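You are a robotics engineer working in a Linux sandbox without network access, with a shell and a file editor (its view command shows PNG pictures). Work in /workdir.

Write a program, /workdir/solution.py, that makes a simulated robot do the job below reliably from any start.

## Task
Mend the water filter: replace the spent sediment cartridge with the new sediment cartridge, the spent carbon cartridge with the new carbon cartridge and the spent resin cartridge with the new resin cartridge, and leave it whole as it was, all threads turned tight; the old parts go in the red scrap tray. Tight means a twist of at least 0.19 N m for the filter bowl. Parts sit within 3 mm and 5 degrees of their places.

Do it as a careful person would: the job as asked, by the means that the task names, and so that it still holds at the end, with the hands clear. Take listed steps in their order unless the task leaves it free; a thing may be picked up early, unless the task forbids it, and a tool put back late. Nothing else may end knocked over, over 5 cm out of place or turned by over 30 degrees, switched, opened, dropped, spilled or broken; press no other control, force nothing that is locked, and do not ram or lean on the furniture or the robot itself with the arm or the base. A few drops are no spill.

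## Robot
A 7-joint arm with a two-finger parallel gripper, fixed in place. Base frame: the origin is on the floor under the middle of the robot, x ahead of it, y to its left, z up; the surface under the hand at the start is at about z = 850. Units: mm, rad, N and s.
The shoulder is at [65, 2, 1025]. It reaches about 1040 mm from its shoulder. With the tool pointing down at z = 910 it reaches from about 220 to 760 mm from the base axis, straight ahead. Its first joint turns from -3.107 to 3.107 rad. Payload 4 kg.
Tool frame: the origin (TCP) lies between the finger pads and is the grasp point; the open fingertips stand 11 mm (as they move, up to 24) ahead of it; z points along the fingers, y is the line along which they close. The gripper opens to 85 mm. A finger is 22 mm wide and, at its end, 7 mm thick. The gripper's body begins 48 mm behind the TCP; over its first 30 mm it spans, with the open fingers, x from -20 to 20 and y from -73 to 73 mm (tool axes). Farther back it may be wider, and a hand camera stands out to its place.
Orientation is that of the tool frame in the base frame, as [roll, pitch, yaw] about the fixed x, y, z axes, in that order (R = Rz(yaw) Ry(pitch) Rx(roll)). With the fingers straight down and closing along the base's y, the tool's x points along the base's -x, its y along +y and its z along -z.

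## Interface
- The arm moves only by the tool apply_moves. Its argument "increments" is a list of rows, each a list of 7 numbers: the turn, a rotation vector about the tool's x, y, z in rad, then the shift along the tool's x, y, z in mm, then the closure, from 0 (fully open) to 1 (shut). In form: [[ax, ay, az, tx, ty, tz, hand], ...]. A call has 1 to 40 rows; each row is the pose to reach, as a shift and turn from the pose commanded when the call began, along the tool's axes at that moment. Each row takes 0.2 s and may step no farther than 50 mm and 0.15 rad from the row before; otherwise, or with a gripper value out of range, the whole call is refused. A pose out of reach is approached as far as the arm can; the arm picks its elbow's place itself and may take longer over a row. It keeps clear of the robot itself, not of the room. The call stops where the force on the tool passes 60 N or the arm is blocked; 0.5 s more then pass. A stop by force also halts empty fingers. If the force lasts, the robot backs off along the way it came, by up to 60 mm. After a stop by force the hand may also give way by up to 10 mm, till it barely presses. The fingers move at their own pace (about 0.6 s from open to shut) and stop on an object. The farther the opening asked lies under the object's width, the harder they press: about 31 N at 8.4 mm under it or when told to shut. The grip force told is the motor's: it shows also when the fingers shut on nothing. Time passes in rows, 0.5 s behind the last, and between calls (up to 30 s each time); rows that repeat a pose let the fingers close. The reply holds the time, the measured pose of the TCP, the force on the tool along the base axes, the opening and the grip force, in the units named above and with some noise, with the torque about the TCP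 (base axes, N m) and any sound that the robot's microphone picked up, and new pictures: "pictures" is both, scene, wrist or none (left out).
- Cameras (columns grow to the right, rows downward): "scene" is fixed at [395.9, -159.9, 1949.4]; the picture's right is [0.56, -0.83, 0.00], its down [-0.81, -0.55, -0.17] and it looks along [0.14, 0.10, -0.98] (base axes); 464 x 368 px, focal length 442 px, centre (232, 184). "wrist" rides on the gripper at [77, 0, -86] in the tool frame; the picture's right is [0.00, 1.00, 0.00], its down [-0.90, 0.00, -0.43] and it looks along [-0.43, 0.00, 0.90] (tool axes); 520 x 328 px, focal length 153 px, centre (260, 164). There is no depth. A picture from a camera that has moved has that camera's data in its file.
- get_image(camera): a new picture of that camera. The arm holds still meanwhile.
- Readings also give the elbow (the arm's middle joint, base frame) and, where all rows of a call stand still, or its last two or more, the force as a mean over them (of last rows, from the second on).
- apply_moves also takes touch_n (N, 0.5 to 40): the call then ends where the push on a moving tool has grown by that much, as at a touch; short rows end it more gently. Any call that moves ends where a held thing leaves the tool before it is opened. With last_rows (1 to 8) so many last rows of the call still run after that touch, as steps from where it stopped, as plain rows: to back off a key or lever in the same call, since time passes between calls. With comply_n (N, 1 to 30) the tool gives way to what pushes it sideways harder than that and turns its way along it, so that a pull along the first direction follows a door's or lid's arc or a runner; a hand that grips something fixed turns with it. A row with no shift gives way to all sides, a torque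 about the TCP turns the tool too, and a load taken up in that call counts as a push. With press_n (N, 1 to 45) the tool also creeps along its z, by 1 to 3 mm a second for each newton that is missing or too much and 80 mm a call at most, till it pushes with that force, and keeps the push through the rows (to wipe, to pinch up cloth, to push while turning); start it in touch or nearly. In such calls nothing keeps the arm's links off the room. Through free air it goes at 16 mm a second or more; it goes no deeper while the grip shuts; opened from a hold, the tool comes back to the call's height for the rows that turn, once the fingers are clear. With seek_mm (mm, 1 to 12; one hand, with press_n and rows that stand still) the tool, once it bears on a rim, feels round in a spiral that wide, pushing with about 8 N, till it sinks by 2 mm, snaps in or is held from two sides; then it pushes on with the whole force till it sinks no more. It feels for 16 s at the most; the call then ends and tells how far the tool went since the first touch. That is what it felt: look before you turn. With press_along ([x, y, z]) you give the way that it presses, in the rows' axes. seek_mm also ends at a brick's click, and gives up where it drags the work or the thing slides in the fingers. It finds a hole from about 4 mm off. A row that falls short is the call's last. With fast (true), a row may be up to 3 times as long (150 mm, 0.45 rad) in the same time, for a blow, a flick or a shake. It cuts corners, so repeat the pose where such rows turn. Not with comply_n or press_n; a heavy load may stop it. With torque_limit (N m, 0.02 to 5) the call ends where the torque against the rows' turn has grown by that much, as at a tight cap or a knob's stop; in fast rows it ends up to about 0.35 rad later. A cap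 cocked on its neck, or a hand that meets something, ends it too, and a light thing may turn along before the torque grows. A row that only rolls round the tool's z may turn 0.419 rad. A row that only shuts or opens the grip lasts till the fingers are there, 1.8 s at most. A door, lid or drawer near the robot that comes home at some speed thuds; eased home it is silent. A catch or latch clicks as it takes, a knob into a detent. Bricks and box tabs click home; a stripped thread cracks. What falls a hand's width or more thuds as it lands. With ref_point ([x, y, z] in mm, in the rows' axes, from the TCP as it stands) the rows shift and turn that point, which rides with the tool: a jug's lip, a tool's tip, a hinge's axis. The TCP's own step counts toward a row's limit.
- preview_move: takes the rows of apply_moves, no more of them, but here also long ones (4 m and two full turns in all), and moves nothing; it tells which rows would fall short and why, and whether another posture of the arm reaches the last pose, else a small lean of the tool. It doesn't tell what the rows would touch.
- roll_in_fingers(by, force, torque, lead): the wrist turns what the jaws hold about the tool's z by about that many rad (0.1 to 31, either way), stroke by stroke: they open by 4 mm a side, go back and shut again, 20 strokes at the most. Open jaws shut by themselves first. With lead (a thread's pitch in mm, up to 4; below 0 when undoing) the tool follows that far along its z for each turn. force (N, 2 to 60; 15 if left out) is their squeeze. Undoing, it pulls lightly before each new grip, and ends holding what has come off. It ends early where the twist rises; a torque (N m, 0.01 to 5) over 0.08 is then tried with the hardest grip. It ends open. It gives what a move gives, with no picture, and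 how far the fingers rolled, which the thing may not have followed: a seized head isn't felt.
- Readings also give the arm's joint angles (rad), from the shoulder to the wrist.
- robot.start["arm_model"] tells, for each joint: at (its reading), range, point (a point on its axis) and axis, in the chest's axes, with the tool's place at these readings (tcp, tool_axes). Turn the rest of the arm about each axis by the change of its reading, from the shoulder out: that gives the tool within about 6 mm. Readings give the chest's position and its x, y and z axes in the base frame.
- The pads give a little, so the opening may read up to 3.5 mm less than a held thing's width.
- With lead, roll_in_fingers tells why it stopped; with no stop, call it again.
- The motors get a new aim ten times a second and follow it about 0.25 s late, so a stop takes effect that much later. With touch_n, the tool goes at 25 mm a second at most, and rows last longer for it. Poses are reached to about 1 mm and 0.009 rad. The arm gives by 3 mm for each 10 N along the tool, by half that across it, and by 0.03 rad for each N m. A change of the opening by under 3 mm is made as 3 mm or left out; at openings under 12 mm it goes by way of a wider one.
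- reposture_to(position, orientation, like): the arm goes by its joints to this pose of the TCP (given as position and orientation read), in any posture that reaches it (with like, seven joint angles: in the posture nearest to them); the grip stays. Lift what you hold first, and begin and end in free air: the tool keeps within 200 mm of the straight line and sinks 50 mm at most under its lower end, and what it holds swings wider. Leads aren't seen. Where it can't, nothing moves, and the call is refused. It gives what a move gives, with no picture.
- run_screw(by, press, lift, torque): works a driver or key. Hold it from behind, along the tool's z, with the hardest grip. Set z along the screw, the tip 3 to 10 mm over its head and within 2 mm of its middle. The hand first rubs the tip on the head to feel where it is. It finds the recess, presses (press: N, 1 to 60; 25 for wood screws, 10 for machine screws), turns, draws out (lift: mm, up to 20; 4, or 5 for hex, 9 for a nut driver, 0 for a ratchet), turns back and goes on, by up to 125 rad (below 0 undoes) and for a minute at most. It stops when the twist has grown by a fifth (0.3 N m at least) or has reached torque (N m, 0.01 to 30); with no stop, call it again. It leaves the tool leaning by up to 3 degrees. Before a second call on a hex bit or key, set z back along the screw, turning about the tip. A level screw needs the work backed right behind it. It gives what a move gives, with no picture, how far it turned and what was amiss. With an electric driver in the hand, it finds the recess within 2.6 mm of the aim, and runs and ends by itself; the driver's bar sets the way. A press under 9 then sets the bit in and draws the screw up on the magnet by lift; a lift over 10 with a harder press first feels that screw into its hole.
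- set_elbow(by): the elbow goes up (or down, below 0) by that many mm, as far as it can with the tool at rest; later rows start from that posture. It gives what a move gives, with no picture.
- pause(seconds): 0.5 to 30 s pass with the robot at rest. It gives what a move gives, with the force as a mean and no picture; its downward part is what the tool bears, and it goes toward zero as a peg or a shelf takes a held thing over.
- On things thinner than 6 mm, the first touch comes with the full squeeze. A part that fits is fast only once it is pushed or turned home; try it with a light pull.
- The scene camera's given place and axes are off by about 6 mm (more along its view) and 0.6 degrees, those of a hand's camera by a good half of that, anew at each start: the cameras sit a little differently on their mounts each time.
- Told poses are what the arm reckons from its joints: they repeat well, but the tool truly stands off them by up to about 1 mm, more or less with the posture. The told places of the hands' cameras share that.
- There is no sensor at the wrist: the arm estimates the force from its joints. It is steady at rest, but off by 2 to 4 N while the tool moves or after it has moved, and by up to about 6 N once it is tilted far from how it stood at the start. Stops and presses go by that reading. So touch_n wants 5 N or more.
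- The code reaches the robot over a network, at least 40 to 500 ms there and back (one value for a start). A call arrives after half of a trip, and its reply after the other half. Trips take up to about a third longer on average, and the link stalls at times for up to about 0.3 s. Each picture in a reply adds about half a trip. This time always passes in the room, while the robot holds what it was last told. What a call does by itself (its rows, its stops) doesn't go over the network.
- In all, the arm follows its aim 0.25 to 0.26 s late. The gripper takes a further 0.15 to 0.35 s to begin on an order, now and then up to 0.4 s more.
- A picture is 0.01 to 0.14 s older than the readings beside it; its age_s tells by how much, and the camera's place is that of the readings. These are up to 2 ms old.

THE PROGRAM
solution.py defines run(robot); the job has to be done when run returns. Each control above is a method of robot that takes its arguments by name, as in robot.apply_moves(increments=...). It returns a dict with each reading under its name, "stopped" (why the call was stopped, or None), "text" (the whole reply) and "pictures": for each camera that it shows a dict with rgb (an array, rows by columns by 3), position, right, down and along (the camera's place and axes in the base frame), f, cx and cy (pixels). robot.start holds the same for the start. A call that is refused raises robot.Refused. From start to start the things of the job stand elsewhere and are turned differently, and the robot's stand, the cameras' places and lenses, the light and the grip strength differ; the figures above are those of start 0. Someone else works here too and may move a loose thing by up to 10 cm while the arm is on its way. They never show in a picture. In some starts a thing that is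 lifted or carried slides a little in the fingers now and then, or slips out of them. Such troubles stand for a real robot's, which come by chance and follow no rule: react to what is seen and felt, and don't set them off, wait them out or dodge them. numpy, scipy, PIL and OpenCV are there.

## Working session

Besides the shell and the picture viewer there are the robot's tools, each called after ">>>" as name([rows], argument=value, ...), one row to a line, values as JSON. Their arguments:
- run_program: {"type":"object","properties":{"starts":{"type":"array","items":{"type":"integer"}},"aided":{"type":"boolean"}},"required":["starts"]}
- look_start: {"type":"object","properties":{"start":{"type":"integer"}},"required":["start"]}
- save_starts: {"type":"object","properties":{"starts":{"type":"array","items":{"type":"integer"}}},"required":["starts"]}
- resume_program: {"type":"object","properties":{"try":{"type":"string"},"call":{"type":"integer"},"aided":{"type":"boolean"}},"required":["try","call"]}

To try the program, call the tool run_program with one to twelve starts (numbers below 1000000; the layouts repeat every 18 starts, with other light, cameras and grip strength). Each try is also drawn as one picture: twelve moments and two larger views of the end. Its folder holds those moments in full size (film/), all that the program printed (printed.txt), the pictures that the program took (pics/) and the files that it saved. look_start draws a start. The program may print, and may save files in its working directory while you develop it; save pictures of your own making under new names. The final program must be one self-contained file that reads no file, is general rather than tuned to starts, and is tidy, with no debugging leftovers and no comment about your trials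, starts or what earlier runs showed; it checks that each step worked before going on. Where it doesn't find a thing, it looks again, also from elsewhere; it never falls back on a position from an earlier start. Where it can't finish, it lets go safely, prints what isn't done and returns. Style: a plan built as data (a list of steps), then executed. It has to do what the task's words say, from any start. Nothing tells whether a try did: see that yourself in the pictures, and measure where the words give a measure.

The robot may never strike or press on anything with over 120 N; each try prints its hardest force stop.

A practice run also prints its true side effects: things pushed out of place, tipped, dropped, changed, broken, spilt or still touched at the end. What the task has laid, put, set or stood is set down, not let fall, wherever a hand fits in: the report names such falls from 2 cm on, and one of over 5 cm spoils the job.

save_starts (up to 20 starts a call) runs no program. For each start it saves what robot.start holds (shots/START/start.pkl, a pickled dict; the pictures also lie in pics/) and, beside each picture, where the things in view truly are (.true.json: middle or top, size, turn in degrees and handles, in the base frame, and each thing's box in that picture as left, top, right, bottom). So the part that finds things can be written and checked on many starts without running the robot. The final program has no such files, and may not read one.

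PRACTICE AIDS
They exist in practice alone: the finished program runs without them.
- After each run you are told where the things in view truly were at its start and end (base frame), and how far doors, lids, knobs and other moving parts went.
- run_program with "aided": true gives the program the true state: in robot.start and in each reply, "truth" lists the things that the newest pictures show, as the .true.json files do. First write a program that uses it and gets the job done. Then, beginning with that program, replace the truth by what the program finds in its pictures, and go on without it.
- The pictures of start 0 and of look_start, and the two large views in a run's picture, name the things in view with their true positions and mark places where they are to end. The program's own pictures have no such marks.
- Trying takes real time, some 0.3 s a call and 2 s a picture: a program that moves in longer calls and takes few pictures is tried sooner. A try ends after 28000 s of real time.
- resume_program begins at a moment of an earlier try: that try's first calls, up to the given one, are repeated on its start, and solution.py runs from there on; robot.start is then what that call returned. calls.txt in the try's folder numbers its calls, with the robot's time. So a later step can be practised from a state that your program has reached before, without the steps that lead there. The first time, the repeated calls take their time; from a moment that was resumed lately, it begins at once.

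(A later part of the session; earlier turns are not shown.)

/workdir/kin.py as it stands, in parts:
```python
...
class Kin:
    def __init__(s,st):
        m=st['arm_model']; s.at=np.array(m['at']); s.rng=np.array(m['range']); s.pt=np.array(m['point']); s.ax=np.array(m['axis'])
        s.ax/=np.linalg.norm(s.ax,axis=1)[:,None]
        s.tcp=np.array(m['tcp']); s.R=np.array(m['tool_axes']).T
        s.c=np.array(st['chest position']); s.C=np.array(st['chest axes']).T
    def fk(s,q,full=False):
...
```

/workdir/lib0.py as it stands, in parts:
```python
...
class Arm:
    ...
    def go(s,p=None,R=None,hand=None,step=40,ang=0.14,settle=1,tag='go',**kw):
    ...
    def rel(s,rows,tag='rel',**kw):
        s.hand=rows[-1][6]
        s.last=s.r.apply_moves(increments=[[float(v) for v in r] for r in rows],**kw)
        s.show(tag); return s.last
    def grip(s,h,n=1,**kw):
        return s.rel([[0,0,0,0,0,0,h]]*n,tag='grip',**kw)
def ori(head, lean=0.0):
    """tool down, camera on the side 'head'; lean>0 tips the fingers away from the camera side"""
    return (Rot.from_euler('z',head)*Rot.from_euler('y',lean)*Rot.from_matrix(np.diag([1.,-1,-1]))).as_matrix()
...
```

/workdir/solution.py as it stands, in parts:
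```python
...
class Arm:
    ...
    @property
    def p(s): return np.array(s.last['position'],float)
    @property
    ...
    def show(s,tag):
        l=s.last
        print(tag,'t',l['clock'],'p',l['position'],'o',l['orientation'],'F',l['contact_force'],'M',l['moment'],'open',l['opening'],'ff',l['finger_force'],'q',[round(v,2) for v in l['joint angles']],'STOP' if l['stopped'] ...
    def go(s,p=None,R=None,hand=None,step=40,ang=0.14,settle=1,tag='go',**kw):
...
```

```bash
cd /workdir; cut -c1-330 runs/005_start0/printed.txt | sed 's/ q \[[^]]*\]//' 
```

```text
go t 204.7 p [660.0, 190.0, 999.1] o [-3.138, 0.002, -0.003] F [-0.9, 0.0, -0.5] M [-0.01, -0.11, 0.11] open 85.0 ff 0.1  
go t 205.7 p [685.0, 202.6, 979.6] o [3.138, -0.005, 0.005] F [-0.1, 0.7, -1.5] M [-0.14, 0.03, -0.04] open 85.0 ff 0.0  
go t 207.5 p [684.8, 202.9, 936.6] o [-3.138, 0.002, -0.004] F [0.2, 1.7, -0.9] M [-0.44, 0.14, -0.09] open 85.0 ff 0.0  
grip t 209.6 p [684.8, 202.8, 936.9] o [-3.138, 0.002, -0.004] F [0.2, 1.7, -0.9] M [-0.44, 0.15, -0.09] open 37.1 ff 30.7  
go t 210.7 p [679.7, 200.8, 1000.2] o [3.138, 0.002, 0.005] F [0.0, 0.9, 0.1] M [-0.15, 0.06, -0.04] open 37.1 ff 30.5  
go t 213.9 p [585.2, 38.2, 1029.9] o [3.141, 0.002, 1.567] F [-0.9, 1.3, -1.1] M [-0.16, -0.14, -0.03] open 37.1 ff 30.6  
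go t 214.9 p [584.5, 37.6, 994.4] o [-3.14, -0.001, 1.574] F [-1.0, 0.2, -0.9] M [-0.11, -0.2, -0.01] open 37.1 ff 31.0  
go t 217.7 p [585.2, 37.8, 972.7] o [3.138, 0.004, 1.574] F [0.1, 0.5, 0.1] M [-0.23, -0.04, -0.03] open 37.1 ff 31.3 STOP stopped in row 10: the force on the tool changed by as much as was asked; the commanded pose now lies on the row's line, as far along as the tool got
      | joints allow a turn about the tool's z of: [5.236, -2.269] | stopped in row 10: the force on the tool changed by as much as was asked; the commanded pose now lies on the row's line, as far along as the tool got
rel t 219.8 p [585.0, 37.4, 972.6] o [3.136, 0.0, 1.568] F [-2.0, -1.1, 13.7] M [-0.08, 0.23, 0.08] open 37.1 ff 31.2  
      | mean force: [-2.5, -0.97, 12.94] | joints allow a turn about the tool's z of: [5.236, -2.269]
    [('new sedi', [585.0, 39.0, 932.0], -37.0, 1), ('filter b', [459.0, -29.0, 906.0], 91.0, 0), ('filter b', [585.0, -44.0, 943.0], -90.0, 0), ('filter b', [585.0, -126.0, 943.0], -90.0, 0)]
grip t 221.7 p [584.9, 37.4, 972.6] o [3.138, 0.002, 1.566] F [0.0, 1.4, -0.2] M [-0.17, 0.07, 0.0] open 68.6 ff 0.1  
go t 223.1 p [585.4, 38.7, 1050.8] o [-3.141, -0.005, 1.574] F [-0.4, -0.3, -1.8] M [-0.1, 0.09, -0.08] open 68.6 ff 0.2  
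    [('new sedi', [585.0, 38.0, 932.0], -36.0, 0), ('filter b', [459.0, -29.0, 906.0], 91.0, 0), ('filter b', [585.0, -44.0, 943.0], -90.0, 0), ('filter b', [585.0, -126.0, 943.0], -90.0, 0)]
go t 224.8 p [459.5, -29.6, 1059.8] o [-3.142, 0.002, 1.567] F [0.4, 0.9, -1.3] M [-0.19, 0.06, 0.13] open 85.0 ff 0.1  
go t 225.9 p [459.3, -29.4, 990.1] o [-3.14, 0.001, 1.569] F [-0.3, 1.7, -1.7] M [-0.34, -0.08, -0.1] open 85.0 ff 0.1  
go t 227.9 p [459.7, -29.5, 940.1] o [-3.14, 0.002, 1.578] F [0.3, 0.5, -0.4] M [-0.24, 0.13, 0.0] open 85.0 ff 0.1  
grip t 230.0 p [459.7, -29.6, 940.4] o [-3.14, 0.002, 1.578] F [0.3, 0.8, -0.6] M [-0.19, 0.1, 0.09] open 49.9 ff 30.6  
go t 231.6 p [459.2, -29.4, 1089.8] o [3.142, -0.005, 1.569] F [0.2, 0.2, -1.7] M [-0.15, -0.05, -0.04] open 49.9 ff 30.1  
go t 233.2 p [585.1, 37.9, 1089.3] o [-3.142, 0.002, 1.567] F [-0.8, 0.9, -1.0] M [-0.17, -0.21, 0.02] open 49.9 ff 30.6  
go t 237.4 p [585.5, 37.7, 1000.1] o [-3.142, 0.002, 1.576] F [-1.3, 0.8, -2.5] M [-0.27, -0.26, -0.02] open 49.9 ff 30.5  
go t 239.8 p [585.1, 37.4, 984.4] o [-3.142, 0.002, 1.567] F [0.7, 0.0, -0.1] M [-0.05, 0.05, -0.04] open 49.9 ff 30.3 STOP stopped in row 9: the force on the tool changed by as much as was asked; the commanded pose now lies on the row's line, as far along as the tool got
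      | joints allow a turn about the tool's z of: [5.236, -2.269] | stopped in row 9: the force on the tool changed by as much as was asked; the commanded pose now lies on the row's line, as far along as the tool got
rel t 242.0 p [585.0, 37.5, 984.4] o [3.14, 0.003, 1.567] F [0.6, -1.4, 7.7] M [-0.05, 0.23, -0.01] open 49.9 ff 30.9  
      | mean force: [0.62, -1.27, 6.79] | joints allow a turn about the tool's z of: [5.236, -2.269]
    [('new sedi', [584.0, 39.0, 932.0], -36.0, 0), ('filter b', [585.0, 38.0, 950.0], 90.0, 0), ('filter b', [585.0, -44.0, 943.0], -90.0, 0), ('filter b', [585.0, -126.0, 943.0], -90.0, 0)]
roll t 316.0 p [585.7, 37.7, 977.2] o [3.129, 0.016, -0.537] F [-1.6, 0.0, -0.4] M [-0.05, -0.07, 0.01] open 74.1 ff 0.1 STOP the twist at the wrist rose to the torque asked for
      | mean force: [-1.17, -0.05, -0.78] | fingers rolled: 15.429 | strokes: 7 | stopped: the twist at the wrist rose to the torque asked for
    [('new sedi', [584.0, 39.0, 932.0], -36.0, 0), ('filter b', [585.0, 38.0, 943.0], -87.0, 0), ('filter b', [585.0, -44.0, 943.0], -90.0, 0), ('filter b', [585.0, -126.0, 943.0], -90.0, 0)]
```

```bash
cd /workdir; tail -2 runs/005_start0/calls.txt; 
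cat lib0.py > solution.py; cat >> solution.py <<'E'
def bowl(l):
    return [(x['centre'],x['yaw']) for x in l['truth'] if x['name']=='filter bowl' and x['centre'][1]>0]
def run(robot):
    a=Arm(robot)
    a.show=lambda t:None
    a.go([585,38,977],ori(-0.5),hand=0.1)
    r=robot.pause(seconds=1); print('free',r['moment'])
    a.grip(1.0)
    r=robot.pause(seconds=1); print('grip',r['moment'],r['contact_force'])
    for sgn,n,st in ((-1,14,0.04),(1,40,0.04)):
      for k in range(n):
        a.rel([[0,0,sgn*st,0,0,0,1]]*2,pictures='wrist' if k%3==2 else 'none')
        l=a.last
        print(sgn,k,l['orientation'][2],l['moment'][2],l['contact_force'],bowl(l) if k%3==2 else '',l['stopped'] or '',[x for x in l['text'].split('\n') if 'sound' in x or 'heard' in x])
E
```

```text
85 316.0 s roll_in_fingers
86 316.1 s get_image
```

>>> resume_program(try="005_start0", call=86, aided=true)

```text
start 0: the program ran to its end; ended at 374 s after 58 calls; force stops 0; side effects: wfilter bowl is still touched; picture: runs/006_start0/film.png
truly, at the start (base frame, mm): water filter base middle [585.0, -44.0, 876.0], turned -90.0 degrees; new sediment cartridge middle [685.0, 203.0, 896.0], turned -127.0 degrees; new carbon cartridge middle [538.0, 329.0, 896.0], turned -125.0 degrees; new resin cartridge middle [719.0, 329.0, 896.0], turned -13.0 degrees; steady bar middle [585.0, -44.0, 995.0], turned -90.0 degrees; filter bowl middle [585.0, 38.0, 943.0], turned -90.0 degrees; filter bowl middle [585.0, -44.0, 943.0], turned -90.0 degrees; filter bowl middle [585.0, -126.0, 943.0], turned -90.0 degrees; spent sediment cartridge middle [585.0, 38.0, 932.0], turned -90.0 degrees; spent carbon cartridge middle [585.0, -44.0, 932.0], turned -90.0 degrees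; spent resin cartridge middle [585.0, -126.0, 932.0], turned -90.0 degrees; red scrap tray top [605.0, -321.0, 854.0], turned -87.0 degrees; toilet roll middle [335.0, 40.0, 900.0], turned -77.0 degrees; empty shampoo bottle middle [435.0, -140.0, 907.0], turned -93.0 degrees; guest soap middle [335.0, 240.0, 862.0], turned -88.0 degrees
truly, at the end (base frame, mm): water filter base middle [585.0, -44.0, 876.0], turned -90.0 degrees; new sediment cartridge middle [585.0, 39.0, 932.0], turned -36.0 degrees; new carbon cartridge middle [538.0, 329.0, 896.0], turned -125.0 degrees; new resin cartridge middle [719.0, 329.0, 896.0], turned -13.0 degrees; steady bar middle [460.0, 119.0, 858.0], turned -90.0 degrees; filter bowl middle [585.0, 38.0, 943.0], turned -86.0 degrees; filter bowl middle [585.0, -44.0, 943.0], turned -90.0 degrees; filter bowl middle [585.0, -126.0, 943.0], turned -90.0 degrees; spent sediment cartridge middle [606.0, -270.0, 900.0], turned -90.0 degrees; spent carbon cartridge middle [585.0, -44.0, 932.0], turned -90.0 degrees; spent resin cartridge middle [585.0, -126.0, 932.0], turned -90.0 degrees; red scrap tray top [605.0, -321.0, 854.0], turned -87.0 degrees; empty shampoo bottle middle [435.0, -140.0, 907.0], turned -93.0 degrees; nail lamp start button middle [817.0, -51.0, 958.0], slid to -0.0 (shut 0.0, open 3.0); toilet roll middle [335.0, 40.0, 900.0], turned -77.0 degrees; new cartridge tray middle [620.0, 290.0, 854.0], turned -90.0 degrees
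truly, parts that move: nail lamp start button slides from 0 (shut) to 3 (open) mm: -0 at the start, -0 to -0 on the way, -0 at the end; battery tester button slides from 0 (shut) to 3 (open) mm: -0 at the start, -0 to -0 on the way, -0 at the end
 [-0.8, 0.9, 0.2]   []
-1 4 -0.306 -0.14 [0.1, 0.1, -0.6]   []
-1 5 -0.262 -0.14 [0.2, 0.5, 0.0] [([585.0, 38.0, 943.0], -70.0)]  []
-1 6 -0.223 -0.07 [-0.3, 1.2, -0.6]   []
-1 7 -0.185 -0.09 [-0.9, 0.9, -1.7]   []
-1 8 -0.14 -0.08 [-0.9, 0.9, -2.2] [([585.0, 38.0, 943.0], -63.0)]  []
-1 9 -0.105 -0.02 [-1.6, 0.3, -2.0]   []
-1 10 -0.061 0.01 [-0.8, 0.4, -1.6]   []
-1 11 -0.021 -0.03 [-1.2, 0.6, -1.6] [([585.0, 38.0, 943.0], -56.0)]  []
-1 12 0.019 -0.05 [-0.4, 0.9, -1.3]   []
-1 13 0.056 0.08 [-0.5, 1.9, -1.1]   []
1 0 0.019 0.04 [0.4, 0.7, -0.8]   []
1 1 -0.018 0.05 [-0.2, 0.6, -0.8]   []
1 2 -0.054 0.02 [-0.9, 0.3, -0.5] [([585.0, 38.0, 943.0], -58.0)]  []
1 3 -0.099 0.03 [0.2, 0.2, 0.0]   []
1 4 -0.136 0.2 [0.4, -0.1, -1.0]   []
1 5 -0.176 0.11 [0.4, 1.1, -0.9] [([585.0, 38.0, 943.0], -65.0)]  []
1 6 -0.215 0.12 [0.4, 0.8, -1.0]   []
1 7 -0.251 0.16 [0.1, 1.9, -0.8]   []
1 8 -0.288 0.22 [-0.4, 0.9, -0.4] [([585.0, 38.0, 943.0], -71.0)]  []
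1 9 -0.331 0.33 [-1.3, -0.4, -0.9]   []
1 10 -0.366 0.25 [-1.7, -0.3, -1.3]   []
1 11 -0.408 0.3 [-1.7, -0.7, -1.1] [([585.0, 38.0, 943.0], -78.0)]  []
1 12 -0.448 0.32 [-0.9, 0.6, -1.4]   []
1 13 -0.488 0.29 [-0.5, 0.4, -1.6]   []
1 14 -0.527 0.48 [-1.4, 0.1, -1.1] [([585.0, 38.0, 943.0], -85.0)]  []
1 15 -0.562 0.46 [-0.2, 0.4, -1.1]   []
1 16 -0.6 0.54 [1.0, -0.4, -0.9]   []
1 17 -0.637 0.69 [1.5, -0.8, -1.6] [([585.0, 38.0, 943.0], -86.0)]  []
1 18 -0.671 0.79 [-1.2, 1.5, -1.0]   []
1 19 -0.707 0.95 [-0.9, 1.0, -0.3]   []
1 20 -0.742 1.09 [0.1, 0.0, -0.7] [([585.0, 38.0, 943.0], -86.0)]  []
1 21 -0.783 1.24 [0.2, -1.0, -0.4]   []
1 22 -0.818 1.3 [-0.2, 0.2, -0.9]   []
1 23 -0.878 0.74 [-2.9, 2.2, -1.5] [([585.0, 38.0, 943.0], -86.0)]  []
1 24 -0.918 0.7 [-1.5, 1.4, -0.6]   []
1 25 -0.962 0.51 [-0.3, -0.5, -1.0]   []
1 26 -0.997 0.63 [-0.3, -0.9, -0.6] [([585.0, 38.0, 943.0], -86.0)]  []
1 27 -1.037 0.86 [-0.6, -0.5, 0.0]   []
1 28 -1.082 0.56 [0.8, -1.1, -0.3]   []
1 29 -1.114 0.75 [-1.8, 0.0, 0.8] [([585.0, 38.0, 943.0], -86.0)]  []
1 30 -1.157 0.66 [-1.5, -1.5, -0.8]   []
1 31 -1.197 0.67 [-0.7, -0.3, 2.0]   []
1 32 -1.238 0.57 [0.0, -1.2, -0.9] [([585.0, 38.0, 943.0], -86.0)]  []
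1 33 -1.265 0.99 [-0.2, -0.3, 0.7]   []
1 34 -1.304 1.08 [1.6, 2.9, -1.1]   []
1 35 -1.351 0.92 [1.9, 2.7, -1.9] [([585.0, 38.0, 943.0], -86.0)]  []
1 36 -1.386 1.01 [0.0, 2.7, -2.2]   []
1 37 -1.438 0.79 [1.6, 0.2, -0.2]   []
1 38 -1.475 0.67 [-0.2, 1.4, -1.4] [([585.0, 38.0, 943.0], -86.0)]  []
1 39 -1.519 0.61 [1.9, 0.2, 0.9]   []
```

```bash
cd /workdir; cut -c1-200 runs/006_start0/printed.txt | head -32 
```

```text
free [-0.4, -0.02, 0.07]
grip [-0.44, 0.0, 0.09] [0.1, 1.2, -1.2]
-1 0 -0.469 -0.32 [0.8, 1.6, -1.2]   []
-1 1 -0.431 -0.18 [0.1, 0.4, -0.6]   []
-1 2 -0.387 -0.25 [-0.1, 0.4, 0.5] [([585.0, 38.0, 943.0], -77.0)]  []
-1 3 -0.347 -0.18 [-0.8, 0.9, 0.2]   []
-1 4 -0.306 -0.14 [0.1, 0.1, -0.6]   []
-1 5 -0.262 -0.14 [0.2, 0.5, 0.0] [([585.0, 38.0, 943.0], -70.0)]  []
-1 6 -0.223 -0.07 [-0.3, 1.2, -0.6]   []
-1 7 -0.185 -0.09 [-0.9, 0.9, -1.7]   []
-1 8 -0.14 -0.08 [-0.9, 0.9, -2.2] [([585.0, 38.0, 943.0], -63.0)]  []
-1 9 -0.105 -0.02 [-1.6, 0.3, -2.0]   []
-1 10 -0.061 0.01 [-0.8, 0.4, -1.6]   []
-1 11 -0.021 -0.03 [-1.2, 0.6, -1.6] [([585.0, 38.0, 943.0], -56.0)]  []
-1 12 0.019 -0.05 [-0.4, 0.9, -1.3]   []
-1 13 0.056 0.08 [-0.5, 1.9, -1.1]   []
1 0 0.019 0.04 [0.4, 0.7, -0.8]   []
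1 1 -0.018 0.05 [-0.2, 0.6, -0.8]   []
1 2 -0.054 0.02 [-0.9, 0.3, -0.5] [([585.0, 38.0, 943.0], -58.0)]  []
1 3 -0.099 0.03 [0.2, 0.2, 0.0]   []
1 4 -0.136 0.2 [0.4, -0.1, -1.0]   []
1 5 -0.176 0.11 [0.4, 1.1, -0.9] [([585.0, 38.0, 943.0], -65.0)]  []
1 6 -0.215 0.12 [0.4, 0.8, -1.0]   []
1 7 -0.251 0.16 [0.1, 1.9, -0.8]   []
1 8 -0.288 0.22 [-0.4, 0.9, -0.4] [([585.0, 38.0, 943.0], -71.0)]  []
1 9 -0.331 0.33 [-1.3, -0.4, -0.9]   []
1 10 -0.366 0.25 [-1.7, -0.3, -1.3]   []
1 11 -0.408 0.3 [-1.7, -0.7, -1.1] [([585.0, 38.0, 943.0], -78.0)]  []
1 12 -0.448 0.32 [-0.9, 0.6, -1.4]   []
1 13 -0.488 0.29 [-0.5, 0.4, -1.6]   []
1 14 -0.527 0.48 [-1.4, 0.1, -1.1] [([585.0, 38.0, 943.0], -85.0)]  []
1 15 -0.562 0.46 [-0.2, 0.4, -1.1]   []
```

```bash
cd /workdir; mkdir -p src; cat > src/motion.py <<'E'
# ----------------------------------------------------------------------------
# Geometry helpers
# ----------------------------------------------------------------------------

UP = np.array([0.0, 0.0, 1.0])


def wrap(angle):
    return (angle + np.pi) % (2 * np.pi) - np.pi


def unit(v):
    return np.asarray(v, float) / np.linalg.norm(v)


def turn(rotvec):
    return cv2.Rodrigues(np.asarray(rotvec, float))[0]


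def rotvec(R):
    return Rotation.from_matrix(R).as_rotvec()


def point(xy, z):
    return np.array([xy[0], xy[1], z], float)


def direction(angle):
    return np.array([np.cos(angle), np.sin(angle)])


def orient(heading, lean=0.0):
    """Fingers down, camera on the side `heading`, fingers tipped that way by `lean`."""
    return turn([0, 0, heading]) @ turn([0, -lean, 0]) @ np.diag([1.0, -1.0, -1.0])


def heading_of(R):
    return np.arctan2(R[1, 0], R[0, 0])


# ----------------------------------------------------------------------------
# The arm
# ----------------------------------------------------------------------------

class Arm:
    """Moves in base coordinates on top of the robot's relative rows."""

    def __init__(self, robot):
        self.robot = robot
        model = robot.start["arm_model"]
        joints = np.array(model["point"])
        self.shoulder = np.array(robot.start["chest position"]) + point(joints[0], joints[1][2])
        self.upper = np.linalg.norm(joints[3] - joints[1])
        self.fore = np.linalg.norm(joints[5] - joints[3])
        self.hand_length = np.linalg.norm(np.array(model["tcp"]) - joints[5])
        self.wrist_limit = model["range"][5][1]
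        self.closure = 1 - robot.start["opening"] / FULL_OPEN
        self.note(robot.start)

    def note(self, reply, aim=None):
        """Takes in a reply; `aim` is the pose commanded, where that is known."""
        self.reply = reply
        self.p = np.array(reply["position"], float)
        self.R = Rotation.from_euler("xyz", reply["orientation"]).as_matrix()
        self.q = np.array(reply["joint angles"], float)
        self.opening = reply["opening"]
        if aim is None or reply["stopped"] or np.linalg.norm(aim[0] - self.p) > 3:
            self.aim = (self.p, self.R)
        else:
            p, R = aim
            self.aim = (p + 0.3 * (self.p - p), R @ turn(0.3 * rotvec(R.T @ self.R)))
        return reply

    def azimuth(self, p):
        return np.arctan2(p[1] - self.shoulder[1], p[0] - self.shoulder[0])

    def radius(self, p):
        return np.linalg.norm(np.asarray(p)[:2] - self.shoulder[:2])

    def reaches(self, p, R, spare=14.0):
        """Whether the pose can be had with the elbow up and `spare` mm of stretch left."""
        span = p - self.hand_length * R[:, 2] - self.shoulder
        dist = np.linalg.norm(span)
        if not 260 < dist < self.upper + self.fore - spare:
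            return False
        along = span / dist
        run = (dist ** 2 + self.upper ** 2 - self.fore ** 2) / (2 * dist)
        elbow = run * along + np.sqrt(self.upper ** 2 - run ** 2) * unit(UP - along[2] * along)
        bend = np.arccos(np.clip(unit(span - elbow) @ R[:, 2], -1, 1))
        return bend < self.wrist_limit - 0.06

    def tipped_to_reach(self, p, R):
        """R, tipped away from the shoulder as little as it takes to reach p."""
        axis = point(direction(self.azimuth(p) - np.pi / 2), 0)
        for tip in np.arange(0, 1.2, 0.05):
            if self.reaches(p, turn(axis * tip) @ R):
                break
        return turn(axis * tip) @ R

    def twist(self):
        """The hand's heading against the arm's plane, counted on as the last joint turns."""
        return self.q[6] + wrap(heading_of(self.aim[1]) - self.azimuth(self.p) - self.q[6])

    def rows(self, poses, **options):
        p0, R0 = self.aim
        rows = [[float(v) for v in (*rotvec(R0.T @ R), *(R0.T @ (p - p0)), self.closure)]
                for p, R in poses]
        free = not {"press_n", "comply_n"} & set(options)
        reply = self.robot.apply_moves(increments=rows, **options)
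        return self.note(reply, poses[-1] if free else None)

    def path(self, p, R, step):
        """Poses along a straight line; the hand turns the way that its last joint allows."""
        p0, R0 = self.aim
        start = heading_of(R0)
        swing = (wrap(heading_of(R) - self.azimuth(p)) - self.twist()
                 + wrap(self.azimuth(p) - self.azimuth(p0)))
        if abs(wrap(swing)) < 0.2:
            swing = wrap(swing) if abs(self.q[6]) < 2.7 or np.linalg.norm(p - p0) < 150 else swing
        tilt0 = turn([0, 0, -start]) @ R0
        tip = rotvec(tilt0.T @ turn([0, 0, -heading_of(R)]) @ R)
        count = int(max(1, np.ceil(np.linalg.norm(p - p0) / step),
                        np.ceil((abs(swing) + np.linalg.norm(tip)) / 0.14)))
        return [(p0 + s * (p - p0), turn([0, 0, start + s * swing]) @ tilt0 @ turn(s * tip))
                for s in np.arange(1, count + 1) / count]

    def move(self, p, R=None, step=45.0, opening=None, **options):
        """A straight move; returns why it was stopped, or None."""
        if opening is not None:
            self.closure = 1 - opening / FULL_OPEN
        poses = self.path(np.array(p, float), self.aim[1] if R is None else R, step)
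        if "touch_n" not in options:
            poses.append(poses[-1])
        longest = 38 if np.linalg.norm(rotvec(poses[0][1].T @ poses[len(poses) // 3][1])) < 0.8 else 19
        pictures = options.pop("pictures", "none")
        for k in range(0, len(poses), longest):
            last = k + longest >= len(poses)
            reply = self.rows(poses[k:k + longest], pictures=pictures if last else "none", **options)
            if reply["stopped"]:
                return reply["stopped"]
        return None

    def grip(self, opening, **options):
        self.closure = 1 - opening / FULL_OPEN
        self.rows([self.aim], **options)
        return self.opening

    def settle_posture(self, p, R):
        """Goes by the joints to the elbow-up posture, in which the wrist can roll both ways."""
        azimuth = self.azimuth(p)
        like = [azimuth, 0.4, 0.0, 1.1, 0.0, 1.6, wrap(heading_of(R) - azimuth)]
        reply = self.robot.reposture_to(
            position=[float(v) for v in p],
            orientation=[float(v) for v in Rotation.from_matrix(R).as_euler("xyz")],
            like=[float(v) for v in like])
        self.note(reply, (p, R))
E
cat > src/head0.py <<'E'
import pickle
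import cv2
import numpy as np
from scipy.spatial.transform import Rotation
FULL_OPEN = 85.0
E
cat > src/collect.py <<'E'
KINDS=('sediment','carbon','resin')
def run(robot):
    a=Arm(robot); log=[]; known={}
    def seen(rep,tag):
        for t in rep.get('truth',[]):
            if t['name'] in known and t['name']!='filter bowl' and 'centre' in t and 'centre' in known[t['name']] and np.linalg.norm(np.subtract(t['centre'],known[t['name']]['centre']))>3 and t['name']!=held[0]:
                print('   MOVED',tag,t['name'],known[t['name']]['centre'],t['centre'],t.get('tilt'))
            known[t['name']]=t
        for n,pic in rep.get('pictures',{}).items():
            log.append(dict(tag=tag,cam=n,pic=pic,truth=rep.get('truth'),p=a.p,R=a.R,opening=a.opening,q=a.q))
        if held[0]:
            t=[t for t in rep.get('truth',[]) if t['name']==held[0]]
            if t: print('   ',tag,rep['clock'],'in hand',np.round(a.R.T@(t[0]['centre']-a.p),1),t[0]['tilt'],a.opening,t[0]['centre'])
            else: print('   ',tag,'unseen',a.opening)
    held=[None]
    def go(tag,p,R=None,pic='wrist',**kw):
        why=a.move(p,R,pictures=pic,**kw)
        if why and 'changed by' not in why or (not why and np.linalg.norm(a.p-p)>2): print('  !',tag,why,np.round(p),a.p,np.round(a.q,2))
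        s=[l for l in a.reply['text'].split('\n') if 'sound' in l or 'heard' in l]
        if s: print('  ',tag,s)
        seen(a.reply,tag); return why
    seen(robot.start,'start')
    az=a.azimuth(a.p)
    p=point(a.shoulder[:2]+380*direction(az),1180); a.settle_posture(p,orient(az))
    f=known['water filter base']; c=np.array(f['centre'][:2]); az=a.azimuth(c)
    p=point(a.shoulder[:2]+420*direction(az),1180)
    go('survey',p,orient(az,0.35),pic='both')
    row=np.radians(f['yaw'])+np.pi
    for k,(h,z,off) in enumerate([(row,1060,0),(row-np.pi/2,1050,0),(row-np.pi,1060,0),(row-np.pi,1035,0)]):
        p=point(c-off*direction(h),z); go('bar%d'%k,p,a.tipped_to_reach(p,orient(h)))
    R=orient(row-np.pi)
    go('barpre',point(c,1013),R,opening=55,step=10); a.grip(0,pictures='wrist'); held[0]='steady bar'; seen(a.reply,'barheld')
    go('barlift',point(c,1050),step=15)
    if a.opening>20:
        go('barcarry',point(c-130*direction(az),1060)); go('barback',point(c,1032))
    if a.opening>20: go('bardown',point(c,1008),step=3,touch_n=7); print('bar down',a.p)
    a.grip(60); held[0]=None
    go('barclear',point(c,1060),a.tipped_to_reach(point(c,1060),R))
    for kind in KINDS:
        name='new %s cartridge'%kind
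        for attempt in range(3):
            t=np.array(known[name]['centre']); top=t[2]+46; az=a.azimuth(t)
            lean=next(l for l in np.arange(0,1.2,0.05) if a.reaches(point(t,top+100),orient(az,l)))
            R=orient(az,lean)
            go('far '+kind,point(t,top+100),R,opening=85,pic='both')
            if np.linalg.norm(t-known[name]['centre'])>3: continue
            go('near '+kind,point(t,top+30),R)
            if np.linalg.norm(t-known[name]['centre'])<=3: break
            go('up',point(t,top+100),R)
        if known[name]['tilt']>5: continue
        print(name,t,round(lean,2))
        go('around '+kind,point(t,top-8),R,step=10)
        a.grip(0,pictures='wrist'); held[0]=name; seen(a.reply,'held '+kind)
        go('lift1 '+kind,point(t,top+20),step=15)
        go('lift2 '+kind,point(t,top+100))
        m=point(a.shoulder[:2]+430*direction(az-0.3),1100)
        if a.opening>20:
            go('carry '+kind,m,orient(az-0.3,lean),pic='both')
            go('back '+kind,point(t,top+100),R)
        if a.opening>20:
            go('lower '+kind,point(t,top+15)); go('down '+kind,point(t,top-14),step=3,touch_n=7)
        a.grip(70); held[0]=None
        go('clear '+kind,point(t,top+100),pic='both')
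    t=known['red scrap tray']; t=np.array(t.get('top',t.get('centre'))); p=point(t,1060); az=a.azimuth(t)
    go('mid',point(a.shoulder[:2]+430*direction(a.azimuth(c)),1120),orient(a.azimuth(c)),pic='none')
    go('tray',p,a.tipped_to_reach(p,orient(az,0.2)),pic='both')
    pickle.dump(log,open('log.pkl','wb'))
E
cat src/head0.py src/motion.py src/collect.py > solution.py
```

```text
(no output)
```

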